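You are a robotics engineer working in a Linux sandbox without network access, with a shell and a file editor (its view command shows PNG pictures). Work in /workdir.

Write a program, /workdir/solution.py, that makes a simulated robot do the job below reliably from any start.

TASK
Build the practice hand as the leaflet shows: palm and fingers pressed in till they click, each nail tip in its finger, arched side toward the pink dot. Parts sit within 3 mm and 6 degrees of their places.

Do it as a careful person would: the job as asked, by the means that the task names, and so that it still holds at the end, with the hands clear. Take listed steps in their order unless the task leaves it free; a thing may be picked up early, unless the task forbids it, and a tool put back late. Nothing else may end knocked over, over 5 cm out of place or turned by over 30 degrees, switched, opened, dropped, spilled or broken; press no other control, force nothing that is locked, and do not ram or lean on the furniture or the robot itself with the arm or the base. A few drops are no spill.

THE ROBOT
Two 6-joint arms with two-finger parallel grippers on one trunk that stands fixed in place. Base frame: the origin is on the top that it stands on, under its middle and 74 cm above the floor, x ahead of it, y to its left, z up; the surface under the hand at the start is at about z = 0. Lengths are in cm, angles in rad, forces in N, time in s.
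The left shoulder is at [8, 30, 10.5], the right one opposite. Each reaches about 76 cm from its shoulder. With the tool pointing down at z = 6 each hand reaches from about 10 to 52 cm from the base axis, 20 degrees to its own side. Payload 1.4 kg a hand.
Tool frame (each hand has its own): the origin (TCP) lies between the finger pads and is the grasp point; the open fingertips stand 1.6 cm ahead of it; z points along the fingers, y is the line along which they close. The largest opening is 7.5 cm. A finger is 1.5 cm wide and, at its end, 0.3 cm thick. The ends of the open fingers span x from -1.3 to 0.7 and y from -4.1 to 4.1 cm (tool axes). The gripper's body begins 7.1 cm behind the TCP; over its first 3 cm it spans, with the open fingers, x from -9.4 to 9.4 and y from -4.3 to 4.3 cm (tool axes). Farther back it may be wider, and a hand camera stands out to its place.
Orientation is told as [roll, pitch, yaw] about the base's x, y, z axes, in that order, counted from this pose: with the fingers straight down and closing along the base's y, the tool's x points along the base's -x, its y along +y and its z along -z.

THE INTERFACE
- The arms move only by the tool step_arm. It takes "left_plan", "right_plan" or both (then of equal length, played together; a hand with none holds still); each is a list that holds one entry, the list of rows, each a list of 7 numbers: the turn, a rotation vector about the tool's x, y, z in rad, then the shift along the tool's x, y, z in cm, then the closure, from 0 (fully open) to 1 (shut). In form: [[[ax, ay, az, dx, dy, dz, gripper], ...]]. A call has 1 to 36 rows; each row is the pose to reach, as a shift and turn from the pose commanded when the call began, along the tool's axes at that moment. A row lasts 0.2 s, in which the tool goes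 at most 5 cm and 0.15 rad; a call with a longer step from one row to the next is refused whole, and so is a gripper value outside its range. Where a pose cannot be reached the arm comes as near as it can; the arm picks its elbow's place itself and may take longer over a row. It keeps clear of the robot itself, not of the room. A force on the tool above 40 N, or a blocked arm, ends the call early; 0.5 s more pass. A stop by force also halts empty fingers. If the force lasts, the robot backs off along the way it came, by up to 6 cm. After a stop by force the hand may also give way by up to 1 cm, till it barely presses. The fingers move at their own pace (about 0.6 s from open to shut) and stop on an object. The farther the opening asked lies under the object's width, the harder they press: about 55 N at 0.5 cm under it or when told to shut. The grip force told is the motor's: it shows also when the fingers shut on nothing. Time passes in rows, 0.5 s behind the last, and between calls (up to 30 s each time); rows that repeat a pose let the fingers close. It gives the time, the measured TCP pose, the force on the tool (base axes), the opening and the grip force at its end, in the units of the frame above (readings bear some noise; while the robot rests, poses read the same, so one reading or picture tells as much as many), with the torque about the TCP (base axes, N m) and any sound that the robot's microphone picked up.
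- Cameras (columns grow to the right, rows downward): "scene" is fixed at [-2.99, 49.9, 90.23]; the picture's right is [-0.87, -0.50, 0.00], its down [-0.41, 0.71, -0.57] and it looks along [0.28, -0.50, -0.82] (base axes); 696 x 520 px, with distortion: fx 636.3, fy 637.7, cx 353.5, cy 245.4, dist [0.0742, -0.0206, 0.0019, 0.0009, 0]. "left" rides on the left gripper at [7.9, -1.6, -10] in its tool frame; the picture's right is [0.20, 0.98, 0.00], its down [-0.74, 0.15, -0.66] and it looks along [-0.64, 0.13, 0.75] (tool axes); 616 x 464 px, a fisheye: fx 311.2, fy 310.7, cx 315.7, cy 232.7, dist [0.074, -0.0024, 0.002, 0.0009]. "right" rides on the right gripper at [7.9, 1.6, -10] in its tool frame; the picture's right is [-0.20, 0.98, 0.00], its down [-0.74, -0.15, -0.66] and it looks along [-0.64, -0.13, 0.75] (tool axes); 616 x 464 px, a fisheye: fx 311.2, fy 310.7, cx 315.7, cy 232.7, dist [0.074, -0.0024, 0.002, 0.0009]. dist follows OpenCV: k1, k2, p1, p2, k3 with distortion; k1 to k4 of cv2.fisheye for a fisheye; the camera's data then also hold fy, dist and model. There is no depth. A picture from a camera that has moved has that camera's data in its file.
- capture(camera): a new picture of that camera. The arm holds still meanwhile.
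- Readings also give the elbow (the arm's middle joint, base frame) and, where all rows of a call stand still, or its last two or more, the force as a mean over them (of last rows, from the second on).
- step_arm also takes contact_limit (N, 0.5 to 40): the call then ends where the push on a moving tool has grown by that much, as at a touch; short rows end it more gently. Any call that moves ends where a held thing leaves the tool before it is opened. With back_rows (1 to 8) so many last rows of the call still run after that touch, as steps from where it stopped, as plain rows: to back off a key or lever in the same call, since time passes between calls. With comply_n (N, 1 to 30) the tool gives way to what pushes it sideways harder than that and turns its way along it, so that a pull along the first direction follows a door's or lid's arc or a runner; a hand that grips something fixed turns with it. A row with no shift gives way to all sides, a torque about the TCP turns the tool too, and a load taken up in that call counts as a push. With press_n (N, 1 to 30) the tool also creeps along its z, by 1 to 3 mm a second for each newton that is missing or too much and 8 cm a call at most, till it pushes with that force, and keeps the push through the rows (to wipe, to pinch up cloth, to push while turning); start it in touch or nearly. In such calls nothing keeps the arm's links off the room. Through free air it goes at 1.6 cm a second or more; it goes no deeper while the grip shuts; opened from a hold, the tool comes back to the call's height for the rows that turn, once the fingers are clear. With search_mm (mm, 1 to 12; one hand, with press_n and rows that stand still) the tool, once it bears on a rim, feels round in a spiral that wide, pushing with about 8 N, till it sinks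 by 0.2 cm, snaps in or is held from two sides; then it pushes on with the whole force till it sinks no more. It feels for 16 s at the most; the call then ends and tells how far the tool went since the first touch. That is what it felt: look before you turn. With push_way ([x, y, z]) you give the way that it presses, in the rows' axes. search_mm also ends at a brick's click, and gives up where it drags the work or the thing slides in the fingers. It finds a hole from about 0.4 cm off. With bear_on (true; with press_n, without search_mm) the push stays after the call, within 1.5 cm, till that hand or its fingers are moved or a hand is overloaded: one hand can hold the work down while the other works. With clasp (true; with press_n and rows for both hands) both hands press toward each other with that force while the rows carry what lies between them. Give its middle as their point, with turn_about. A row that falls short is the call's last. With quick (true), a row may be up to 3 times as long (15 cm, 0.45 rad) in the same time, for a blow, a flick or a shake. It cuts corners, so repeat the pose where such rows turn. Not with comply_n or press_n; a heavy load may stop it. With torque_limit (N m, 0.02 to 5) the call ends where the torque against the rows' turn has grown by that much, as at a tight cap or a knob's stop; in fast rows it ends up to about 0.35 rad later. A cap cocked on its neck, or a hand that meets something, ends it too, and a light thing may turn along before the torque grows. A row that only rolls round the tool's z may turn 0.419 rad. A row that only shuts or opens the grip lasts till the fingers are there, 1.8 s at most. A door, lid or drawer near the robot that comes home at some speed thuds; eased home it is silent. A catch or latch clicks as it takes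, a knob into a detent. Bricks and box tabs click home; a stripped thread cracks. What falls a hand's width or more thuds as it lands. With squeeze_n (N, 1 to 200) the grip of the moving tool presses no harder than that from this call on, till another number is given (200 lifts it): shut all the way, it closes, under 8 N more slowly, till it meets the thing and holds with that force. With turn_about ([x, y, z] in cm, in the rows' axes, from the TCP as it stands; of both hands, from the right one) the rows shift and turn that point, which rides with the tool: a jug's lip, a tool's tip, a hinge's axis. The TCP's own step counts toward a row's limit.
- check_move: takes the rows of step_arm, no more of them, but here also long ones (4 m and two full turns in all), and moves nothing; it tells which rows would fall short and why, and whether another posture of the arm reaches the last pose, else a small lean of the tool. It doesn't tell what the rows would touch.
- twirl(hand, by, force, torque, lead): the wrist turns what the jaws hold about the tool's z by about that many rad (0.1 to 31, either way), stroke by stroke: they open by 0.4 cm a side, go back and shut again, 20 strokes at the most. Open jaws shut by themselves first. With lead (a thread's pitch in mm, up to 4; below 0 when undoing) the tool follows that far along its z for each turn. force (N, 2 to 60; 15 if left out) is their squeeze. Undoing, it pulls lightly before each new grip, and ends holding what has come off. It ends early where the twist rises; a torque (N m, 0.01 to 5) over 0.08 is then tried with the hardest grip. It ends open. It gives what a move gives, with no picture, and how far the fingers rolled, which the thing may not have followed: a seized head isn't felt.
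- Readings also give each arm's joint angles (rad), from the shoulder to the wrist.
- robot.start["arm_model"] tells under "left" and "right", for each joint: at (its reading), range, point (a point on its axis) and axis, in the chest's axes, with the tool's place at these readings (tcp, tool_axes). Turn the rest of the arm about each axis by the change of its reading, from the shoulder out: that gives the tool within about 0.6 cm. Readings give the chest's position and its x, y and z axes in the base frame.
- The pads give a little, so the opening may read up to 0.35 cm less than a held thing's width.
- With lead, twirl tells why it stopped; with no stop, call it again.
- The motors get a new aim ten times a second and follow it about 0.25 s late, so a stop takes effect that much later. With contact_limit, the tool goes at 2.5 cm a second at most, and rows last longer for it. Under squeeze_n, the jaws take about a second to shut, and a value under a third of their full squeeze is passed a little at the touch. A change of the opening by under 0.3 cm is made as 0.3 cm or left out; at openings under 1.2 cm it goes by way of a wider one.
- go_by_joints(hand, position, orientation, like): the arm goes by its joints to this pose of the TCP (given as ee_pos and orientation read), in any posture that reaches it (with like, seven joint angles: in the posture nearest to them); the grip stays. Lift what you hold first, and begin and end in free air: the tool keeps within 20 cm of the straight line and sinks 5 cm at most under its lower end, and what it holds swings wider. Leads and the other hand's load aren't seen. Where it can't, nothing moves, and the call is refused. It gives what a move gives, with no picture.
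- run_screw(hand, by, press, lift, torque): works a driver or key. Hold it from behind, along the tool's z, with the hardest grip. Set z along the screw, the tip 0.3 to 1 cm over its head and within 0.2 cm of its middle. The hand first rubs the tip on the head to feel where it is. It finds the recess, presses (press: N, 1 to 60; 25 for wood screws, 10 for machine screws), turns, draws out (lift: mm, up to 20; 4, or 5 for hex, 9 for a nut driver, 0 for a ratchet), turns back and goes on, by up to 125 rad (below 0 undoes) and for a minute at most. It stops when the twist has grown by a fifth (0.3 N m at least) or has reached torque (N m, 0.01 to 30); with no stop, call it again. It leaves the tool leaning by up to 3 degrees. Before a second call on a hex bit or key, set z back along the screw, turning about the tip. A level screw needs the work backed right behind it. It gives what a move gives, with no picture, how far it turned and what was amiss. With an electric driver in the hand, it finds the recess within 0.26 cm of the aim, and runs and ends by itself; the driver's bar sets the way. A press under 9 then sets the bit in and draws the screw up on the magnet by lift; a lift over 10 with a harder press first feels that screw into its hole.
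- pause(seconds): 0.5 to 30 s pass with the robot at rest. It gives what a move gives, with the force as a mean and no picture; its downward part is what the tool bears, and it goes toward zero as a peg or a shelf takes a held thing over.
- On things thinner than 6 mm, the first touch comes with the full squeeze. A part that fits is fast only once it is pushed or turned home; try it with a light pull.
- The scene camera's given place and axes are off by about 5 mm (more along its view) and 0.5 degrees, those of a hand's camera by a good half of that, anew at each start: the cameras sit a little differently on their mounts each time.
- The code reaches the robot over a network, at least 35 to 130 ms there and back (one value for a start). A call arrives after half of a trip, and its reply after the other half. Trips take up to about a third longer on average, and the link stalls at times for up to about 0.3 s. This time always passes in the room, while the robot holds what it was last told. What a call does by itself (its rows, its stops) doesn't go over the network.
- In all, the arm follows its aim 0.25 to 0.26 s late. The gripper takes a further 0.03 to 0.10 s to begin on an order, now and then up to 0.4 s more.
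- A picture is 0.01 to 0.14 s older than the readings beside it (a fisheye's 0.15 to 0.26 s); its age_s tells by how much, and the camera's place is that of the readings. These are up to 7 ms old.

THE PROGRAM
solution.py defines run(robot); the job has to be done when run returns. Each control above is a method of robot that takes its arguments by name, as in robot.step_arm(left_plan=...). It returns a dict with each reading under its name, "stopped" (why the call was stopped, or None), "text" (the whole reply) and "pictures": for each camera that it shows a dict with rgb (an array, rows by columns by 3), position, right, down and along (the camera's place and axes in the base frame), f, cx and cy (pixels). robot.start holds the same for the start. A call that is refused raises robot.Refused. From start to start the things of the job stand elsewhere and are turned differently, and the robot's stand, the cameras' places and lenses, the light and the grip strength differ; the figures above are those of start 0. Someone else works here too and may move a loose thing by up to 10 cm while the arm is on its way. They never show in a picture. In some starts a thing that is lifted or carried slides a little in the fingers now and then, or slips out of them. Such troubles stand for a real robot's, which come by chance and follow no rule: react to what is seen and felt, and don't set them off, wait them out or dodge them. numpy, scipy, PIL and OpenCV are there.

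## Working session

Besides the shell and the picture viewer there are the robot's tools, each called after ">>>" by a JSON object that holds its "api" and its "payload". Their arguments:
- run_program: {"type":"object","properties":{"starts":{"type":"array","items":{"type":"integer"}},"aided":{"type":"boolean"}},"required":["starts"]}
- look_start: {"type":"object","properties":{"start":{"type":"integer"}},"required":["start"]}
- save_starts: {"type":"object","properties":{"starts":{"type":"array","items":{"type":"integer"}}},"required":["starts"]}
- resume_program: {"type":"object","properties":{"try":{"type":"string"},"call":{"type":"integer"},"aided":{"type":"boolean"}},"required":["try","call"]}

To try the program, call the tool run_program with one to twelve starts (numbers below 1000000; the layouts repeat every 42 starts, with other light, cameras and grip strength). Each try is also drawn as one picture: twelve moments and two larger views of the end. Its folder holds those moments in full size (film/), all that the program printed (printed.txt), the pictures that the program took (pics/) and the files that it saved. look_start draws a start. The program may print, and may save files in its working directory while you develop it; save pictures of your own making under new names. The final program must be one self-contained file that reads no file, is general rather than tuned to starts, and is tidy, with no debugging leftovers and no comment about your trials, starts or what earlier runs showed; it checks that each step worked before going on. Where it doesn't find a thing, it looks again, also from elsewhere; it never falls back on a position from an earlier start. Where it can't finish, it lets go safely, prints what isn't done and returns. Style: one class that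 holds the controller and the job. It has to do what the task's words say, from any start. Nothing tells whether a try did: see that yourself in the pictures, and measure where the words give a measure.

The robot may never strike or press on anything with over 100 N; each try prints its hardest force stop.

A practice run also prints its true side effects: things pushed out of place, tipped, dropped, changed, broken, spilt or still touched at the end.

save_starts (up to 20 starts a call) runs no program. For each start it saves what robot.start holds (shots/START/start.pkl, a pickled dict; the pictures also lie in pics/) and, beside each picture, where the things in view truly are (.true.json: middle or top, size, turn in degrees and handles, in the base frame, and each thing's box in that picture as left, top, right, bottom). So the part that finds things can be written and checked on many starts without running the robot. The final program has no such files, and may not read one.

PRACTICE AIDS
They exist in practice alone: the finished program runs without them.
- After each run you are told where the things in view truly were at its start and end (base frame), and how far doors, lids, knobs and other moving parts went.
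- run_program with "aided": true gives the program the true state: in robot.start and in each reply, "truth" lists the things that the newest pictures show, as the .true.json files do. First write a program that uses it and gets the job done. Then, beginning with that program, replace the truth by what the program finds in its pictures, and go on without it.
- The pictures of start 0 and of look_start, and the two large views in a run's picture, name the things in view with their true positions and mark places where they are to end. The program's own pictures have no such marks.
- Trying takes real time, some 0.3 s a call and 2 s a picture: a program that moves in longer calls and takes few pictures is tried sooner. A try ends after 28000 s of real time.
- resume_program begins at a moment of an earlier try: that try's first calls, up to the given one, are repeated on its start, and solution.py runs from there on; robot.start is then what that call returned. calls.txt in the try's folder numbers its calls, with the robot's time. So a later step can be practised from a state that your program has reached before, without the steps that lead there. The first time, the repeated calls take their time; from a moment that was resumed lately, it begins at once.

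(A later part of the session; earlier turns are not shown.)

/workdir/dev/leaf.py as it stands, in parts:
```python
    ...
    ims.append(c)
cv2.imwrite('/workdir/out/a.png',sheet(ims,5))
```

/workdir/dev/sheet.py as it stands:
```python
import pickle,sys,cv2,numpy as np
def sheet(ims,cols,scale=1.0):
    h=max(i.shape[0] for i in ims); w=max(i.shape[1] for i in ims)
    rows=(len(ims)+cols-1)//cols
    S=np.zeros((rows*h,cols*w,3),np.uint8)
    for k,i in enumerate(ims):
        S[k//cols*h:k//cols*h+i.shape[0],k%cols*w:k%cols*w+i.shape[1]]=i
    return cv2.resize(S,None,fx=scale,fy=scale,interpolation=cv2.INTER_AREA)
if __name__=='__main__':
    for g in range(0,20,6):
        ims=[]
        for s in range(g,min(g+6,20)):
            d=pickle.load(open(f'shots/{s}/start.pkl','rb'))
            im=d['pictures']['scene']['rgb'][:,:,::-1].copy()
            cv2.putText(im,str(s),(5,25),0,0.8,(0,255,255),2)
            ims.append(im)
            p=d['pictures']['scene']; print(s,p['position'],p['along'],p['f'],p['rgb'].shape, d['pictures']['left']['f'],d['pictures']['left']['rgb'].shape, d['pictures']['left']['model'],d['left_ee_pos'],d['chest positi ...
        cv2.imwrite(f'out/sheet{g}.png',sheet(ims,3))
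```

```bash
cd /workdir; cat > dev/kin.py <<'E'
import numpy as np, cv2
from scipy.spatial.transform import Rotation as Ro
SIDE={'left':1,'right':-1}
LO=np.array([-2.5,-1.53,0.04,-1.53,-1.53,-2.05]); HI=np.array([2.5,2.05,3.05,1.53,1.53,2.05])
T0=np.array([[0,0,1],[0,1,0],[-1,0,0.]])
DOWN=np.diag([-1.,1,-1])
def rx(a): c,s=np.cos(a),np.sin(a); return np.array([[1,0,0],[0,c,-s],[0,s,c]])
def ry(a): c,s=np.cos(a),np.sin(a); return np.array([[c,0,s],[0,1,0],[-s,0,c]])
def rz(a): c,s=np.cos(a),np.sin(a); return np.array([[c,-s,0],[s,c,0],[0,0,1]])
def rexp(v): return cv2.Rodrigues(np.asarray(v,float))[0]
def rlog(R): return Ro.from_matrix(R).as_rotvec()
def pose(R=None,p=(0,0,0)):
    T=np.eye(4)
    if R is not None: T[:3,:3]=R
    T[:3,3]=p; return T
def inv(T): return pose(T[:3,:3].T,-T[:3,:3].T@T[:3,3])
def app(T,P): return np.asarray(P)@T[:3,:3].T+T[:3,3]
def unit(v): v=np.asarray(v,float); return v/(np.linalg.norm(v,axis=-1,keepdims=True)+1e-12)
def wrap(a): return (a+np.pi)%(2*np.pi)-np.pi
def chain(h,q):
    b=np.array([6,30*SIDE[h],10.5]); R1=rz(q[0]); s=b+R1@[2,0,0]
    e=s+R1@ry(q[1])@[0,0,26.4]
    w4=e+R1@ry(q[1]+q[2]-np.pi/2)@[24.5,0,6.0]
    R4=R1@ry(q[1]+q[2]+q[3]-np.pi/2); w=w4+R4@[7.4,0,0]
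    R=R4@rz(q[4])@rx(q[5])@T0
    pts=np.array([b,s,e,w4,w,w]); ax=np.array([[0,0,1],R1[:,1],R1[:,1],R1[:,1],R4[:,2],R[:,2]])
    return pose(R,w+R@[4.4,0,16.63]),pts,ax
def fk(h,q): return chain(h,q)[0]
def jac(h,q):
    T,p,a=chain(h,q); return np.vstack([np.cross(a,T[:3,3]-p).T,a.T])
def ik(h,T):
    R=T[:3,:3]; w=T[:3,3]-R@[4.4,0,16.63]-[6,30*SIDE[h],10.5]
    a1=np.arctan2(w[1],w[0]); M=rz(-a1)@R@T0.T
    a5=np.arcsin(np.clip(M[1,0],-1,1)); ph=np.arctan2(-M[2,0],M[0,0]); a6=np.arctan2(-M[1,2],M[1,1])
    x=np.hypot(w[0],w[1])-2-7.4*np.cos(ph); z=w[2]+7.4*np.sin(ph)
    l2=np.hypot(24.5,6); c=(x*x+z*z-26.4**2-l2**2)/(2*26.4*l2)
    if abs(c)>1: return None
    b=np.arccos(c); q2=np.arctan2(x,z)-np.arctan2(l2*np.sin(b),26.4+l2*np.cos(b)); q3=b+np.arctan2(6,24.5)
    return np.array([a1,q2,q3,wrap(ph+np.pi/2-q2-q3),a5,a6])
def margin(q): return -9 if q is None else min((q-LO).min(),(HI-q).min())
def read_pose(r,h): return pose(Ro.from_euler('xyz',r[h+'_orientation']).as_matrix()@DOWN,r[h+'_ee_pos'])
def read_q(r,h):
    j=r[h+'_joint angles']; s=SIDE[h]; return np.array([-s*j[0],j[1],j[3],j[4],j[5]-np.pi/2,-s*j[6]])
def mount(h):
    s=SIDE[h]; R=np.array([[0.2034*s,0.9791,0],[-0.738,0.1533*s,-0.6572],[-0.6435,0.1337*s,0.7537]]).T
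    u,_,vt=np.linalg.svd(R); return pose(u@vt,[7.9,-1.64*s,-10])
def cam_pose(p): 
    u,_,vt=np.linalg.svd(np.array([p['right'],p['down'],p['along']]).T); return pose(u@vt,p['position'])
def project(p,P):
    P=np.asarray(P,float); d=p['dist']; x,y,z=P[...,0],P[...,1],P[...,2]
    if p['model']=='fisheye':
        r=np.hypot(x,y)+1e-9; t=np.arctan2(r,z); t2=t*t; k=t*(1+t2*(d[0]+t2*(d[1]+t2*(d[2]+t2*d[3]))))/r; u,v=x*k,y*k
    else:
        a,b=x/z,y/z; r2=a*a+b*b; k=1+r2*(d[0]+r2*(d[1]+r2*d[4]))
        u=a*k+2*d[2]*a*b+d[3]*(r2+2*a*a); v=b*k+d[2]*(r2+2*b*b)+2*d[3]*a*b
    return np.stack([u*p['f']+p['cx'],v*p['fy']+p['cy']],-1)
def rays(p,uv):
    uv=np.asarray(uv,float); d=p['dist']; a=(uv[...,0]-p['cx'])/p['f']; b=(uv[...,1]-p['cy'])/p['fy']
    if p['model']=='fisheye':
        r=np.hypot(a,b)+1e-12; t=r.copy()
        for _ in range(12): t2=t*t; t=r/(1+t2*(d[0]+t2*(d[1]+t2*(d[2]+t2*d[3]))))
        return np.stack([a/r*np.sin(t),b/r*np.sin(t),np.cos(t)],-1)
    x,y=a.copy(),b.copy()
    for _ in range(8):
        r2=x*x+y*y; k=1+r2*(d[0]+r2*(d[1]+r2*d[4]))
        x,y=(a-2*d[2]*x*y-d[3]*(r2+2*x*x))/k,(b-d[2]*(r2+2*y*y)-2*d[3]*x*y)/k
    return unit(np.stack([x,y,np.ones_like(x)],-1))
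E
cat > dev/ctl.py <<'E'
import pickle
from kin import *
class Ctl:
    def __init__(s,robot):
        s.r=robot; s.last=robot.start; s.cmd={h:ik(h,read_pose(s.last,h)) for h in SIDE}; s.g={h:0.0 for h in SIDE}; s.n=0; s.log=[]
    def note(s,r):
        s.last=r; s.log.append(dict({k:v for k,v in r.items() if k not in('pictures','text')},cmd={h:s.cmd[h].copy() for h in SIDE})); return r
    def q(s,h): return ik(h,read_pose(s.last,h))
    def sync(s,h,q=None):
        q=s.q(h) if q is None else q; T=fk(h,q); s.cmd[h]=q.copy()
        return s.note(s.r.go_by_joints(hand=h,position=T[:3,3].tolist(),orientation=Ro.from_matrix(T[:3,:3]@DOWN).as_euler('xyz').tolist()))
    def rows(s,paths,**kw):
        n=max(len(p) for p in paths.values())
        for k in range(0,n,36):
            plan={}
            for h,p in paths.items():
                p=(list(p)+[p[-1]]*n)[:n][k:k+36]; B=inv(fk(h,s.cmd[h])); R=[]
                for q in p:
                    D=B@fk(h,q); R.append([*rlog(D[:3,:3]).tolist(),*D[:3,3].tolist(),s.g[h]])
                plan[h+'_plan']=[R]; s.cmd[h]=np.array(p[-1])
            r=s.note(s.r.step_arm(**plan,**kw))
            if r['stopped'] or any('reach' in k for k in r): print('STOP',r['stopped'],[(k,r[k]) for k in r if 'reach' in k]); break
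        return r
    def path(s,h,qs,hold=2):
        out=[];a=s.cmd[h]
        for b in qs:
            n=1
            while True:
                P=[a+(b-a)*k/n for k in range(n+1)]; T=[fk(h,x) for x in P]
                if all(np.linalg.norm(u[:3,3]-v[:3,3])<4.8 and np.linalg.norm(rlog(u[:3,:3].T@v[:3,:3]))<0.145 for u,v in zip(T,T[1:])): break
                n+=1
            out+=P[1:];a=b
        return out+[a]*hold
    def go(s,hold=3,**t): return s.rows({h:s.path(h,q if isinstance(q,list) else [q],hold) for h,q in t.items()})
    def snap(s,c,tag=''):
        p=s.r.capture(camera=c)['pictures'][c]; p['tag']=tag; p['cam']=c; p['reading']=s.log[-1] if s.log else None
        pickle.dump(p,open(f'p{s.n:03d}.pkl','wb')); s.n+=1; return p
    def save(s): pickle.dump(s.log,open('log.pkl','wb'))
def look_q(h,target,dist,elev,azim,roll=0):
    "joints that put the camera dist from target, looking down by elev, heading azim"
    a=rz(azim)@ry(elev)@[1,0,0]; r=rz(azim)@[0,1,0]; R=np.array([r,np.cross(a,r),a]).T@rz(roll)
    return ik(h,pose(R,np.asarray(target)-dist*a)@inv(mount(h)))
E
cat > solution.py <<'E'
import sys; sys.path.insert(0,'/workdir/dev')
from ctl import *
def run(robot):
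    c=Ctl(robot)
    for h in SIDE: c.sync(h)
    q0={'left':ik('left',pose(rx(0.2)@ry(-0.5)@DOWN,[38,20,22])),'right':ik('right',pose(rx(0.7)@ry(-0.4)@rz(0.8)@DOWN,[36,-10,22]))}
    print(q0)
    c.go(**q0)
    for k in range(3): c.note(robot.pause(seconds=0.5))
    seq=list(np.arange(1,11)*0.004)+list(0.04-np.arange(1,17)*0.004)+list(-0.024+np.arange(1,9)*0.004)
    for d in seq:
        c.rows({h:[q0[h]+d]*2 for h in SIDE})
    for k in range(3): c.note(robot.pause(seconds=0.5))
    for d in (0.05,0,-0.05,0,0.1,0):
        c.go(hold=0,**{h:q0[h]+d for h in SIDE})
        for k in range(3): c.note(robot.pause(seconds=0.5))
    c.save()
E
python3 -c "
import sys; sys.path.insert(0,'dev')
from kin import *
import pickle
d=pickle.load(open('shots/3/start.pkl','rb'))
for h in SIDE: print(ik(h,read_pose(d,h)),read_q(d,h),fk(h,read_q(d,h))[:3,3],d[h+'_ee_pos'])
print(ik('left',pose(rx(0.2)@ry(-0.5)@DOWN,[38,20,22])),ik('right',pose(rx(0.7)@ry(-0.4)@rz(0.8)@DOWN,[36,-10,22])))
"
```

```text
[-0.0094977   0.43864585  1.34306808  1.36871831 -0.01112932 -0.01449801] [-0.009       0.44        1.342       1.368      -0.01079633 -0.016     ] [39.85330282 29.44536961 11.12557923] [39.81, 29.43, 11.15]
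[0.0108633  0.44992435 1.28593    1.42157306 0.01123658 0.01486233] [ 0.01        0.45        1.285       1.422      -0.01179633  0.014     ] [ 39.86472592 -29.79592284  12.22722626] [39.85, -29.38, 12.21]
[-0.44553695  0.08655079  1.38479904  1.27632492  0.37248757 -0.31914438] [ 0.42035974 -0.09629991  1.68636397  0.84797042  0.39281393 -0.08611467]
```

>>> {"api": "run_program", "payload": {"starts": [3,10], "aided": true}}

```text
start 3: the program ran to its end; ended at 69 s after 67 calls; force stops 0; side effects: none; picture: runs/006_start3/film.png
truly, at the start (base frame, cm): wrist cuff middle [22.5, 25.0, 0.5], turned 179.0 degrees; wrist piece middle [48.0, 8.5, 1.5], turned 176.0 degrees; yellow nail tip middle [30.5, -16.0, 2.2], turned -113.0 degrees; purple nail tip middle [25.3, -28.5, 2.2], turned -113.0 degrees; teal nail tip middle [29.2, -19.1, 2.2], turned -113.0 degrees; blue nail tip middle [26.6, -25.4, 2.2], turned -113.0 degrees; red nail tip middle [27.9, -22.2, 2.2], turned -113.0 degrees; palm middle [45.3, 30.4, 1.7], turned 107.0 degrees; long finger middle [43.1, -28.0, 5.3], turned -79.0 degrees; medium finger middle [40.7, -15.6, 4.8], turned -79.0 degrees; medium finger middle [42.3, -23.9, 4.8], turned -79.0 degrees; short finger middle [46.9, 4.0, 0.9], turned 70.0 degrees; thumb middle [34.7, 24.3, 0.9], turned -87.0 degrees; finger rack middle [41.5, -19.7, 0.9], turned -79.0 degrees; tip rack middle [27.9, -22.2, 0.7], turned -113.0 degrees; practice hand leaflet middle [60.5, -27.1, 13.3], turned -96.0 degrees
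truly, at the end (base frame, cm): wrist cuff middle [22.5, 25.0, 0.5], turned 179.0 degrees; wrist piece middle [48.0, 8.5, 1.5], turned 176.0 degrees; yellow nail tip middle [30.5, -16.0, 2.2], turned -113.0 degrees; teal nail tip middle [29.2, -19.1, 2.2], turned -113.0 degrees; blue nail tip middle [26.6, -25.4, 2.2], turned -113.0 degrees; red nail tip middle [27.9, -22.2, 2.2], turned -113.0 degrees; palm middle [45.3, 30.4, 1.7], turned 107.0 degrees; long finger middle [43.1, -28.0, 5.3], turned -79.0 degrees; medium finger middle [40.7, -15.6, 4.8], turned -79.0 degrees; medium finger middle [42.3, -23.9, 4.8], turned -79.0 degrees; short finger middle [46.9, 4.0, 0.9], turned 70.0 degrees; thumb middle [34.7, 24.3, 0.9], turned -87.0 degrees; finger rack middle [41.5, -19.7, 0.9], turned -79.0 degrees; tip rack middle [27.9, -22.2, 0.7], turned -113.0 degrees; hand stand middle [31.0, 5.0, 3.8], turned -90.0 degrees; practice hand leaflet middle [60.5, -27.1, 13.3], turned -96.0 degrees
{'left': array([-0.44553695,  0.08655079,  1.38479904,  1.27632492,  0.37248757,
       -0.31914438]), 'right': array([ 0.42035974, -0.09629991,  1.68636397,  0.84797042,  0.39281393,
       -0.08611467])}

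start 10: the program ran to its end; ended at 73 s after 67 calls; force stops 0; side effects: none; picture: runs/006_start10/film.png
truly, at the start (base frame, cm): wrist cuff middle [24.3, 0.5, 0.5], turned 170.0 degrees; wrist piece middle [29.8, 19.2, 1.5], turned -89.0 degrees; yellow nail tip middle [32.4, -23.8, 2.2], turned -81.0 degrees; purple nail tip middle [34.5, -37.3, 2.2], turned -81.0 degrees; teal nail tip middle [32.9, -27.2, 2.2], turned -81.0 degrees; blue nail tip middle [34.0, -33.9, 2.2], turned -81.0 degrees; red nail tip middle [33.4, -30.6, 2.2], turned -81.0 degrees; palm middle [55.1, 16.0, 1.7], turned -37.0 degrees; long finger middle [48.8, -37.4, 5.3], turned -77.0 degrees; medium finger middle [45.9, -25.2, 4.8], turned -77.0 degrees; medium finger middle [47.9, -33.4, 4.8], turned -77.0 degrees; short finger middle [22.0, -19.0, 0.9], turned -98.0 degrees; thumb middle [44.9, -5.4, 0.9], turned -17.0 degrees; tip rack middle [33.4, -30.6, 0.7], turned -81.0 degrees; finger rack middle [46.9, -29.3, 0.9], turned -77.0 degrees; hand stand middle [36.0, -10.0, 3.8], turned -90.0 degrees
truly, at the end (base frame, cm): wrist cuff middle [24.3, 0.5, 0.5], turned 170.0 degrees; wrist piece middle [29.8, 19.2, 1.5], turned -89.0 degrees; yellow nail tip middle [32.4, -23.8, 2.2], turned -81.0 degrees; palm middle [55.1, 16.0, 1.7], turned -37.0 degrees; medium finger middle [45.9, -25.2, 4.8], turned -77.0 degrees; medium finger middle [47.9, -33.4, 4.8], turned -77.0 degrees; thumb middle [44.9, -5.4, 0.9], turned -17.0 degrees; hand stand middle [36.0, -10.0, 3.8], turned -90.0 degrees; tip rack middle [33.4, -30.6, 0.7], turned -81.0 degrees; finger rack middle [46.9, -29.3, 0.9], turned -77.0 degrees; practice hand leaflet middle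 [69.2, -32.0, 13.3], turned -94.0 degrees
{'left': array([-0.44553695,  0.08655079,  1.38479904,  1.27632492,  0.37248757,
       -0.31914438]), 'right': array([ 0.42035974, -0.09629991,  1.68636397,  0.84797042,  0.39281393,
       -0.08611467])}
```

```bash
cd /workdir; ls runs; python3 -c "import matplotlib; print(matplotlib.__version__)"
```

```text
002_start1
005_start0
006_start10
006_start3Traceback (most recent call last):
  File "<string>", line 1, in <module>
    import matplotlib; print(matplotlib.__version__)
    ^^^^^^^^^^^^^^^^^
ModuleNotFoundError: No module named 'matplotlib'
```

```bash
cd /workdir; sed -i 's/j\[5\]-np.pi\/2,-s\*j\[6\]/s*(j[5]-np.pi\/2),-s*j[6]/' dev/kin.py; ls -la --time-style=full-iso runs/006_start3/{log.pkl,solution.py} runs/006_start10/{log.pkl,solution.py}; cat > dev/a1.py <<'E'
import sys,pickle
from kin import *
np.set_printoptions(precision=1,suppress=True,linewidth=200)
L=pickle.load(open(sys.argv[1]+'/log.pkl','rb'))
for i,r in enumerate(L):
    s=f"{i:2d} {r['time']:5.1f} c{(r['cmd']['left']-L[3]['cmd']['left'])[0]*1000:4.0f} "
    for h in SIDE:
        q=ik(h,read_pose(r,h)); s+='|'+' '.join(f'{x:5.1f}' for x in (q-L[3]['cmd'][h])*1000)
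    print(s, r['left_wrist_force'])
E
cd dev; python3 a1.py ../runs/006_start3 | tail -n +3
```

```text
-rw-r--r-- 1 agent agent 238710 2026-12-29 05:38:54.871035957 +0000 runs/006_start10/log.pkl
-rw-r--r-- 1 agent agent    727 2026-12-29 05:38:15.364711933 +0000 runs/006_start10/solution.py
-rw-r--r-- 1 agent agent 238732 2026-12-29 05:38:55.251677865 +0000 runs/006_start3/log.pkl
-rw-r--r-- 1 agent agent    727 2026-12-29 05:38:17.045675523 +0000 runs/006_start3/solution.py
 2   4.3 c   0 | -2.5   8.9  -9.4  14.6 -12.7   4.6| -8.9  17.9 -21.4  22.9 -14.8   7.4 [3.3, -1.9, 4.1]
 3   5.4 c   0 | -2.3   8.4  -8.8  14.4 -12.7   4.7| -8.7  18.4 -21.9  22.8 -14.9   7.6 [2.3, -2.3, 3.7]
 4   6.5 c   0 | -2.3   8.2  -8.2  14.0 -12.7   4.7| -8.6  17.9 -21.0  22.3 -15.0   7.7 [2.6, -1.6, 2.7]
 5   7.5 c   0 | -2.3   8.2  -8.2  14.0 -12.7   4.7| -8.1  17.7 -20.8  22.2 -15.2   8.1 [2.8, -0.8, 2.6]
 6   8.5 c   4 |  0.6   6.4  -4.8  12.1  -9.9   5.4| -4.5  18.4 -12.4  17.2 -13.9   8.3 [1.6, -0.8, 2.2]
 7   9.4 c   8 |  1.2   6.9   7.8  11.2  -7.5   5.8| -2.0  18.0  -7.2  17.9  -6.7   8.2 [0.7, -1.1, 3.3]
 8  10.4 c  12 |  2.3   8.2   6.6  11.7  -3.9   8.3|  2.4  20.0  -1.9  19.8   0.1   9.4 [0.2, -1.0, 1.7]
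 9  11.4 c  16 |  8.3   8.5  15.7  13.1   1.0   9.1|  8.7  19.0   3.4  17.5   4.2  10.1 [-1.0, -0.8, 0.3]
10  12.3 c  20 | 11.6   7.3  19.0  10.2   5.9  10.0| 10.9  19.2  13.6  18.1   6.2  13.7 [-1.6, -0.4, 0.4]
11  13.3 c  24 | 14.9  14.3  18.1  15.7  12.9  10.0| 15.4  20.0  14.1  18.9  12.1  14.7 [-2.1, 1.3, -0.3]
12  14.3 c  28 | 18.8  15.3  18.3  18.1  16.7  16.6| 24.4  19.7  21.0  19.6  14.3  20.1 [-1.6, -0.8, 1.9]
13  15.2 c  32 | 25.8  16.5  25.0  16.4  18.4  26.0| 26.3  19.7  23.1  18.6  15.3  19.9 [-0.6, -0.8, 1.0]
14  16.2 c  36 | 28.9  24.8  26.5  20.7  22.4  24.9| 30.5  20.9  29.6  20.9  18.8  28.9 [-0.3, -0.7, 1.0]
15  17.2 c  40 | 33.3  27.6  33.9  26.2  24.3  29.9| 39.7  22.0  33.5  21.4  18.6  35.7 [-0.4, -0.5, 2.9]
16  18.2 c  36 | 31.1  27.0  35.2  26.1  26.3  29.5| 37.3  25.6  31.2  25.2  21.8  33.3 [-1.9, 0.9, 0.1]
17  19.1 c  32 | 30.7  26.7  34.9  25.5  23.9  31.3| 34.4  25.3  29.5  27.0  19.7  33.5 [1.0, 0.0, 1.1]
18  20.1 c  28 | 29.1  27.4  34.1  26.3  24.4  29.7| 34.3  25.7  29.2  27.0  19.8  33.4 [-1.3, 2.3, -1.7]
19  21.1 c  24 | 28.7  27.4  30.9  26.7  22.8  30.7| 33.4  23.5  32.0  24.5  18.4  32.7 [-3.5, 3.1, -4.2]
20  22.1 c  20 | 26.1  27.8  30.1  27.1  23.9  28.2| 27.5  23.9  30.3  25.0  16.9  29.4 [-0.6, 1.5, -2.2]
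21  23.0 c  16 | 23.7  27.7  23.1  27.2  23.7  26.7| 20.5  24.1  29.9  25.7  18.8  25.1 [0.5, 0.0, -1.2]
22  24.0 c  12 | 18.4  27.1  22.4  25.9  22.3  20.3| 15.1  23.6  29.0  26.1  19.6  17.1 [0.4, 0.5, -1.5]
23  25.0 c   8 | 12.5  25.7   9.6  24.1  20.5  16.0| 15.6  21.7  26.6  20.0  17.9  18.1 [0.1, 1.3, -1.3]
24  25.9 c   4 | 10.0  25.4   9.8  23.2  16.8  11.2| 15.6  22.0  26.1  18.3  14.2  16.6 [-0.6, 2.2, -2.5]
25  26.9 c   0 |  7.6  23.5   7.8  17.0  13.0   9.7|  9.2  22.5  14.3  18.2  13.9   9.4 [1.2, 0.5, -1.1]
26  27.9 c  -4 |  2.6  21.2   7.1  13.8  11.1   3.3|  6.8  13.3  14.6   8.7   7.7   8.7 [0.1, 0.6, -3.2]
27  28.9 c  -8 |  3.3  15.3   0.8   8.8  -2.1   3.8| -2.1  11.2  14.2   4.0   8.2   0.3 [0.0, 1.9, -2.7]
28  29.8 c -12 | -1.9  11.6  -2.0   5.3  -4.9   2.6| -5.9   6.6   7.6   3.9   2.9  -3.3 [0.6, 0.9, -2.3]
29  30.8 c -16 | -7.8   6.0  -4.2   1.4  -7.6  -5.3|-10.5   1.7   5.8  -2.2  -0.0  -8.2 [0.9, 1.5, -3.6]
30  31.8 c -20 |-12.0   2.2  -9.8  -4.1 -13.5  -9.9|-13.1  -4.8   2.9  -5.1  -6.2  -9.0 [1.8, 0.6, -0.9]
31  32.7 c -24 |-17.2   1.5 -20.1  -3.8 -12.8 -18.1|-21.4  -5.6  -6.2  -6.4  -6.4 -19.0 [-0.2, 1.6, -2.3]
32  33.7 c -20 |-16.3  -1.4 -23.7  -6.3 -13.5 -17.4|-19.7  -6.1  -5.4  -7.5 -10.9 -18.2 [1.1, -0.2, 0.4]
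33  34.7 c -16 |-12.5  -2.7 -20.9  -8.4 -14.3 -15.7|-17.3  -6.4  -4.5  -8.0 -10.1 -18.0 [2.6, -2.2, 1.8]
34  35.6 c -12 |-11.5  -3.9 -18.5 -10.0 -12.6 -16.6|-14.7  -7.6  -2.9  -9.2 -11.8 -15.9 [1.5, -1.0, 1.7]
35  36.6 c  -8 |-11.3  -3.7 -17.4  -9.3 -12.3 -15.0|-14.8  -6.8  -3.5  -8.1  -9.9 -16.1 [2.2, -2.0, 3.2]
36  37.6 c  -4 | -8.2  -3.3 -14.6  -8.2 -12.1 -14.8|-10.9  -6.7  -2.0 -10.1  -9.1 -14.7 [1.2, -2.0, 2.7]
37  38.5 c   0 | -8.0  -4.4  -4.6  -9.6  -9.8 -11.6| -3.6  -5.7  -4.0  -8.3 -11.2 -11.3 [0.4, -1.4, 0.4]
38  39.5 c   4 | -2.7  -2.8  -3.1  -5.2  -6.4  -6.6| -0.9  -5.8  -1.8  -9.1  -6.2  -7.3 [-2.7, 0.5, -1.2]
39  40.5 c   8 |  4.4  -2.6  -2.3  -5.5  -8.1   1.6|  2.1  -6.5  -0.2  -7.6  -6.4  -5.1 [-0.4, -0.6, 2.3]
40  41.6 c   8 |  4.4  -2.7  -1.7  -5.9  -8.1   1.6|  3.0  -7.1   1.2  -8.7  -7.0  -4.4 [-0.7, -0.3, 1.0]
41  42.6 c   8 |  4.7  -2.9  -1.4  -6.0  -8.2   1.9|  3.5  -7.4   1.9  -9.2  -7.3  -4.0 [0.6, -2.0, 1.7]
42  43.7 c   8 |  4.6  -3.4  -0.5  -6.4  -8.2   1.8|  3.8  -6.2   0.7  -7.2  -7.7  -4.0 [1.4, -1.3, 2.3]
43  44.8 c  50 | 47.3  36.8  37.1  36.5  30.7  39.4| 45.0  31.8  45.0  33.4  28.0  38.9 [-0.2, -0.1, 2.6]
44  45.8 c  50 | 46.4  38.5  35.5  42.2  38.5  38.2| 45.7  31.9  44.7  39.4  28.7  42.0 [0.1, 0.3, 2.4]
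45  46.9 c  50 | 46.4  38.4  36.0  41.7  38.5  38.2| 46.0  32.0  45.1  38.9  28.5  42.3 [-1.0, -0.1, 1.8]
46  47.9 c  50 | 46.7  38.1  36.8  41.1  38.4  38.5| 44.8  32.7  45.0  39.5  32.3  39.3 [-0.3, -0.9, 2.0]
47  49.1 c   0 | -3.3  23.8   2.9  22.9  17.8   2.6|  3.2  18.4  10.7  19.9  14.4  12.2 [0.8, 0.2, -2.0]
48  50.2 c   0 | -2.9  24.0   2.6  22.5  10.4   3.8|  2.3  17.8  11.3  18.6  15.7  10.7 [1.6, -0.3, -1.5]
49  51.2 c   0 | -3.5  22.5   4.3  20.5  11.2   3.4|  2.1  18.2  10.5  19.0  15.8  10.5 [0.7, -0.6, -1.9]
50  52.3 c   0 | -3.4  23.1   2.8  21.4  11.2   3.5|  1.7  18.6   9.3  20.0  16.1  10.2 [1.3, -0.2, -1.8]
51  53.3 c -50 |-48.9 -33.4 -44.2 -27.5 -33.8 -40.1|-46.8 -36.2 -39.9 -28.4 -31.4 -40.2 [0.6, 1.5, -3.2]
52  54.3 c -50 |-48.7 -32.8 -44.9 -29.8 -36.4 -45.1|-47.4 -35.3 -42.2 -28.7 -33.3 -47.1 [-0.2, 0.7, -3.7]
53  55.4 c -50 |-49.0 -32.4 -45.8 -29.3 -36.2 -45.4|-46.7 -35.4 -43.1 -28.2 -35.7 -46.5 [-0.4, 1.9, -3.3]
54  56.5 c -50 |-49.5 -32.8 -45.9 -29.6 -35.6 -45.7|-47.4 -36.6 -41.7 -30.3 -35.0 -46.7 [-0.5, 1.4, -3.5]
55  57.4 c   0 |-11.3  -6.5 -20.5 -11.4 -12.3 -18.0|-11.3  -8.4 -11.5 -21.4 -13.2 -18.6 [0.2, -0.6, 1.5]
56  58.5 c   0 |-11.3  -6.4 -19.4  -7.4  -6.1 -16.6| -9.1  -6.3 -12.5  -9.2 -12.2 -11.6 [-0.7, -0.7, 1.7]
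57  59.5 c   0 |-11.0  -6.7 -18.6  -8.0  -6.2 -16.4|-10.0  -5.9 -12.3  -9.0  -9.0 -13.1 [0.1, -0.1, 1.9]
58  60.6 c   0 |-10.7  -7.1 -17.8  -8.6  -6.3 -16.1|-10.0  -5.9 -12.3  -9.0  -9.0 -13.1 [-0.4, -1.1, 1.0]
59  61.8 c 100 | 96.1  91.4  80.8  91.2  78.9  82.5| 89.7  87.5  87.4  87.9  77.3  81.1 [-0.3, -1.1, 1.2]
60  62.8 c 100 | 97.3  91.0  83.5  93.6  82.7  92.7| 90.7  90.2  85.6  90.3  80.9  89.2 [0.0, -1.7, 1.2]
61  63.9 c 100 | 97.6  90.8  84.2  93.0  82.7  93.0| 90.8  89.8  86.4  89.9  80.8  89.4 [0.3, -0.8, 1.2]
62  65.0 c 100 | 97.8  90.2  85.4  92.4  82.7  93.2| 91.3  89.6  87.0  89.2  80.6  89.8 [1.0, -1.2, 2.2]
63  66.1 c   0 |  7.7   4.4  23.8  12.6  14.2  19.1|  7.3  14.1   9.3  19.3  20.5  14.2 [-0.3, 1.1, -1.8]
64  67.2 c   0 |  6.4   3.0  25.0   5.7   9.5  12.8|  5.4  12.8   9.9  16.7  16.7   5.5 [0.6, 0.0, -0.4]
65  68.3 c   0 |  7.1   2.6  24.8   5.4   7.4  13.7|  5.2  13.2   9.1  17.1  16.8   5.3 [1.6, 2.0, -2.2]
66  69.3 c   0 |  6.9   3.3  23.6   6.0   7.5  13.6|  4.7  11.8  10.9  14.9  17.3   5.0 [1.6, 0.5, -0.9]
```

```bash
cd /workdir
cat > solution.py <<'E'
import sys; sys.path.insert(0,'/workdir/dev')
from ctl import *
d2r=np.pi/180
def run(robot):
    c=Ctl(robot)
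    for h in SIDE: c.sync(h)
    home={h:ik(h,pose(ry(-0.6)@DOWN,[30,30*SIDE[h],26])) for h in SIDE}
    c.go(**home); c.snap('scene')
    def tour(h,name,tgt,views):
        base=np.arctan2(tgt[1]-30*SIDE[h],tgt[0]-6)
        for dist,el,az in views:
            best=None
            for roll in np.arange(-90,91,15)*d2r:
                q=look_q(h,tgt,dist,el*d2r,base+az*d2r,roll)
                if margin(q)>0.03:
                    T=fk(h,q); low=app(T,[[0,4.5,1.6],[0,-4.5,1.6],[9.4,0,-10],[9.4,2,-8],[9.4,-2,-8],[-9.4,5,-7],[-9.4,-5,-7]])[:,2].min()
                    if low>2.5 and (best is None or abs(roll)<best[0]): best=(abs(roll),q)
            if best is None: print('no',name,dist,el,az); continue
            q=best[1]; T=fk(h,q)
            up=lambda T:ik(h,pose(None,[0,0,6])@T)
            mid=[x for x in (up(fk(h,c.cmd[h])),up(T)) if margin(x)>0]
            c.go(**{h:mid+[q]},hold=5); c.snap(h,f'{name} {dist} {el} {az}')
        c.go(**{h:home[h]})
    tour('left','stand',[31,5,5],[(20,50,0),(18,30,0),(19,30,35),(20,10,-20)])
    tour('left','palm',[45.3,30.4,2],[(19,50,0),(18,30,0),(18,25,45),(18,25,-45)])
    tour('left','thumb',[34.7,24.3,1],[(17,50,0),(17,30,0)])
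    tour('left','short',[46.9,4,1],[(18,50,0),(18,30,0)])
    tour('right','fingers',[42,-22,8],[(17,45,0),(17,20,0),(17,20,40)])
    tour('right','nails',[27.9,-22.2,3],[(16,50,0),(16,30,0),(16,30,-40)])
    c.save()
E
cat > dev/vs.py <<'E'
import sys,pickle,cv2,glob,numpy as np
from sheet import sheet
# vs.py run ids [cols] [crop x0 y0 x1 y1] [scale]
run=sys.argv[1]; ids=[int(x) for x in sys.argv[2].split(',')]; cols=int(sys.argv[3]) if len(sys.argv)>3 else 3
crop=[int(x) for x in sys.argv[4].split(',')] if len(sys.argv)>4 else None; sc=float(sys.argv[5]) if len(sys.argv)>5 else 1
ims=[]
for i in ids:
    p=pickle.load(open(glob.glob(f'/workdir/runs/{run}*')[0]+f'/p{i:03d}.pkl','rb')); im=p['rgb'][:,:,::-1]
    if p['model']=='fisheye': im=im[::-1,::-1]
    if crop: im=im[crop[1]:crop[3],crop[0]:crop[2]]
    im=cv2.resize(im,None,fx=sc,fy=sc,interpolation=cv2.INTER_CUBIC)
    im=(255*(im/255.)**0.75).astype(np.uint8)
    cv2.putText(im,f"{i} {p['tag']}",(5,18),0,0.55,(0,255,255),1); ims.append(im)
cv2.imwrite('/workdir/out/a.png',sheet(ims,cols))
E
```

```text
(no output)
```

>>> {"api": "run_program", "payload": {"starts": [3], "aided": true}}

```text
start 3: the program ran to its end; ended at 49 s after 28 calls; force stops 0; side effects: none; picture: runs/007_start3/film.png
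truly, at the start (base frame, cm): wrist cuff middle [22.5, 25.0, 0.5], turned 179.0 degrees; wrist piece middle [48.0, 8.5, 1.5], turned 176.0 degrees; yellow nail tip middle [30.5, -16.0, 2.2], turned -113.0 degrees; purple nail tip middle [25.3, -28.5, 2.2], turned -113.0 degrees; teal nail tip middle [29.2, -19.1, 2.2], turned -113.0 degrees; blue nail tip middle [26.6, -25.4, 2.2], turned -113.0 degrees; red nail tip middle [27.9, -22.2, 2.2], turned -113.0 degrees; palm middle [45.3, 30.4, 1.7], turned 107.0 degrees; long finger middle [43.1, -28.0, 5.3], turned -79.0 degrees; medium finger middle [40.7, -15.6, 4.8], turned -79.0 degrees; medium finger middle [42.3, -23.9, 4.8], turned -79.0 degrees; short finger middle [46.9, 4.0, 0.9], turned 70.0 degrees; thumb middle [34.7, 24.3, 0.9], turned -87.0 degrees; finger rack middle [41.5, -19.7, 0.9], turned -79.0 degrees; tip rack middle [27.9, -22.2, 0.7], turned -113.0 degrees; practice hand leaflet middle [60.5, -27.1, 13.3], turned -96.0 degrees
truly, at the end (base frame, cm): wrist cuff middle [22.5, 25.0, 0.5], turned 179.0 degrees; wrist piece middle [48.0, 8.5, 1.5], turned 176.0 degrees; yellow nail tip middle [30.5, -16.0, 2.2], turned -113.0 degrees; purple nail tip middle [25.3, -28.5, 2.2], turned -113.0 degrees; teal nail tip middle [29.2, -19.1, 2.2], turned -113.0 degrees; blue nail tip middle [26.6, -25.4, 2.2], turned -113.0 degrees; red nail tip middle [27.9, -22.2, 2.2], turned -113.0 degrees; palm middle [45.3, 30.4, 1.7], turned 107.0 degrees; long finger middle [43.1, -28.0, 5.3], turned -78.0 degrees; medium finger middle [40.7, -15.6, 4.8], turned -79.0 degrees; medium finger middle [42.3, -23.9, 4.8], turned -79.0 degrees; short finger middle [46.9, 4.0, 0.9], turned 70.0 degrees; thumb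 middle [34.7, 24.3, 0.9], turned -87.0 degrees; tip rack middle [27.9, -22.2, 0.7], turned -113.0 degrees; finger rack middle [41.5, -19.7, 0.9], turned -79.0 degrees; practice hand leaflet middle [60.5, -27.1, 13.3], turned -96.0 degrees
no palm 18 30 0
no palm 18 25 45
no palm 18 25 -45
no thumb 17 50 0
no thumb 17 30 0
no short 18 50 0
no short 18 30 0
no nails 16 30 0
no nails 16 30 -40
```

```bash
cd /workdir/dev; ls ../runs/007*/*.pkl | wc -l; python3 vs.py 007 1,2,3,4,5,6,7,8,9 3
```

```text
11
```

View /workdir/out/a.png

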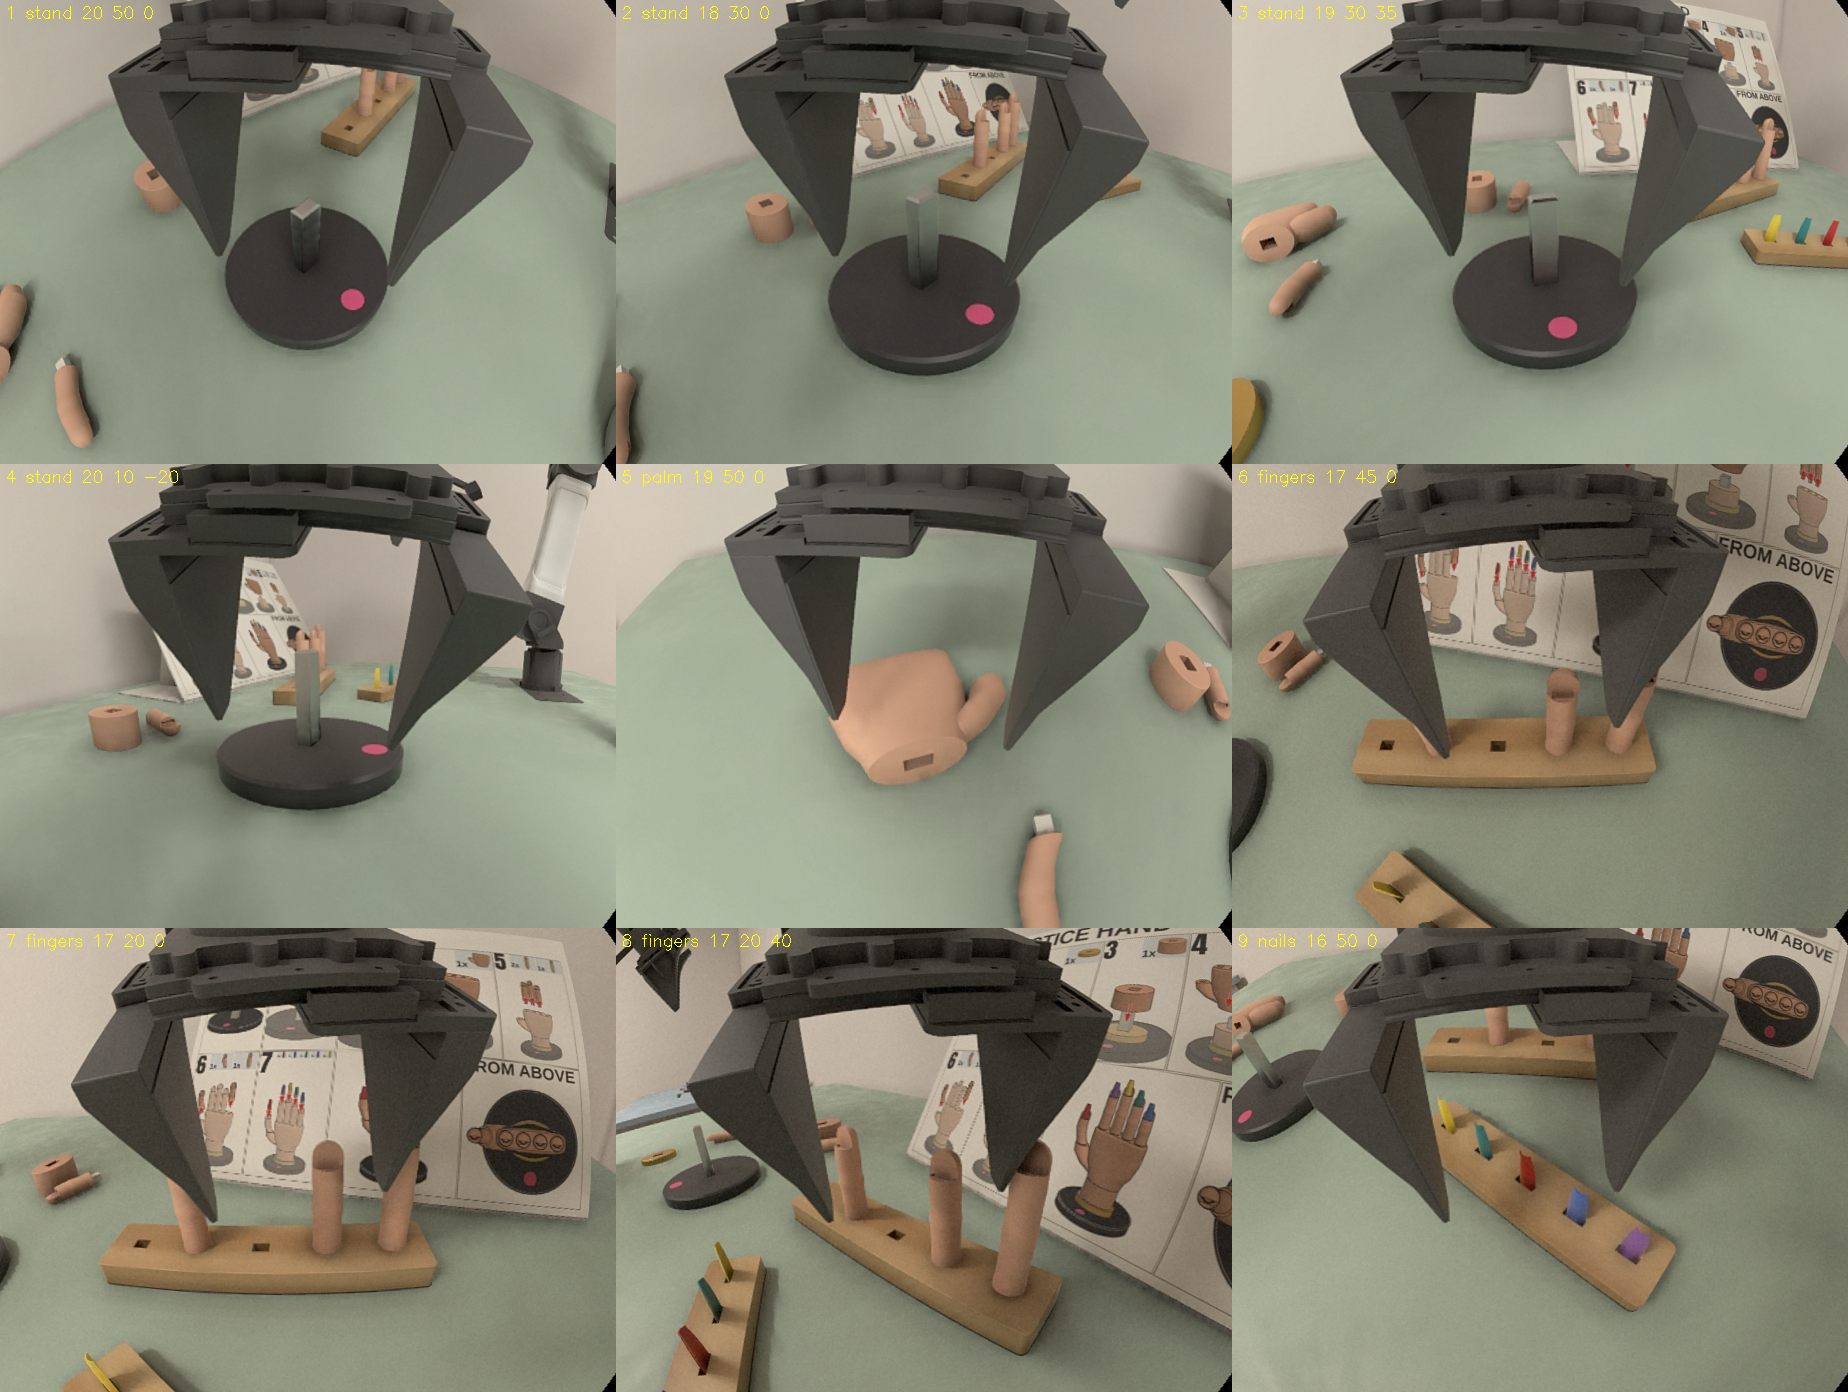

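```bash
cd /workdir/dev; cat > vz.py <<'E'
import sys,pickle,cv2,glob,numpy as np
from sheet import sheet
# vz.py size scale cols run:id:x:y ...   (x,y in flipped picture)
n=int(sys.argv[1]); sc=float(sys.argv[2]); cols=int(sys.argv[3]); ims=[]
for a in sys.argv[4:]:
    run,i,x,y=a.split(':'); x=int(x);y=int(y)
    p=pickle.load(open(glob.glob(f'/workdir/runs/{run}*')[0]+f'/p{int(i):03d}.pkl','rb')); im=p['rgb'][:,:,::-1]
    if p['model']=='fisheye': im=im[::-1,::-1]
    im=cv2.getRectSubPix(np.ascontiguousarray(im),(n,n),(x-.5,y-.5))
    im=cv2.resize(im,None,fx=sc,fy=sc,interpolation=cv2.INTER_CUBIC)
    im=(255*(im/255.)**0.75).astype(np.uint8)
    cv2.putText(im,f"{i} {p['tag']}",(5,18),0,0.55,(0,255,255),1); ims.append(im)
cv2.imwrite('/workdir/out/a.png',sheet(ims,cols))
E
python3 vz.py 80 5 4 007:6:330:225 007:7:328:235 007:8:330:245 007:8:415:240 007:8:85:410 007:9:375:300 007:9:270:230 007:4:160:258 007:1:305:225 007:5:300:295 007:5:428:375 007:5:365:240
```

```text
(no output)
```

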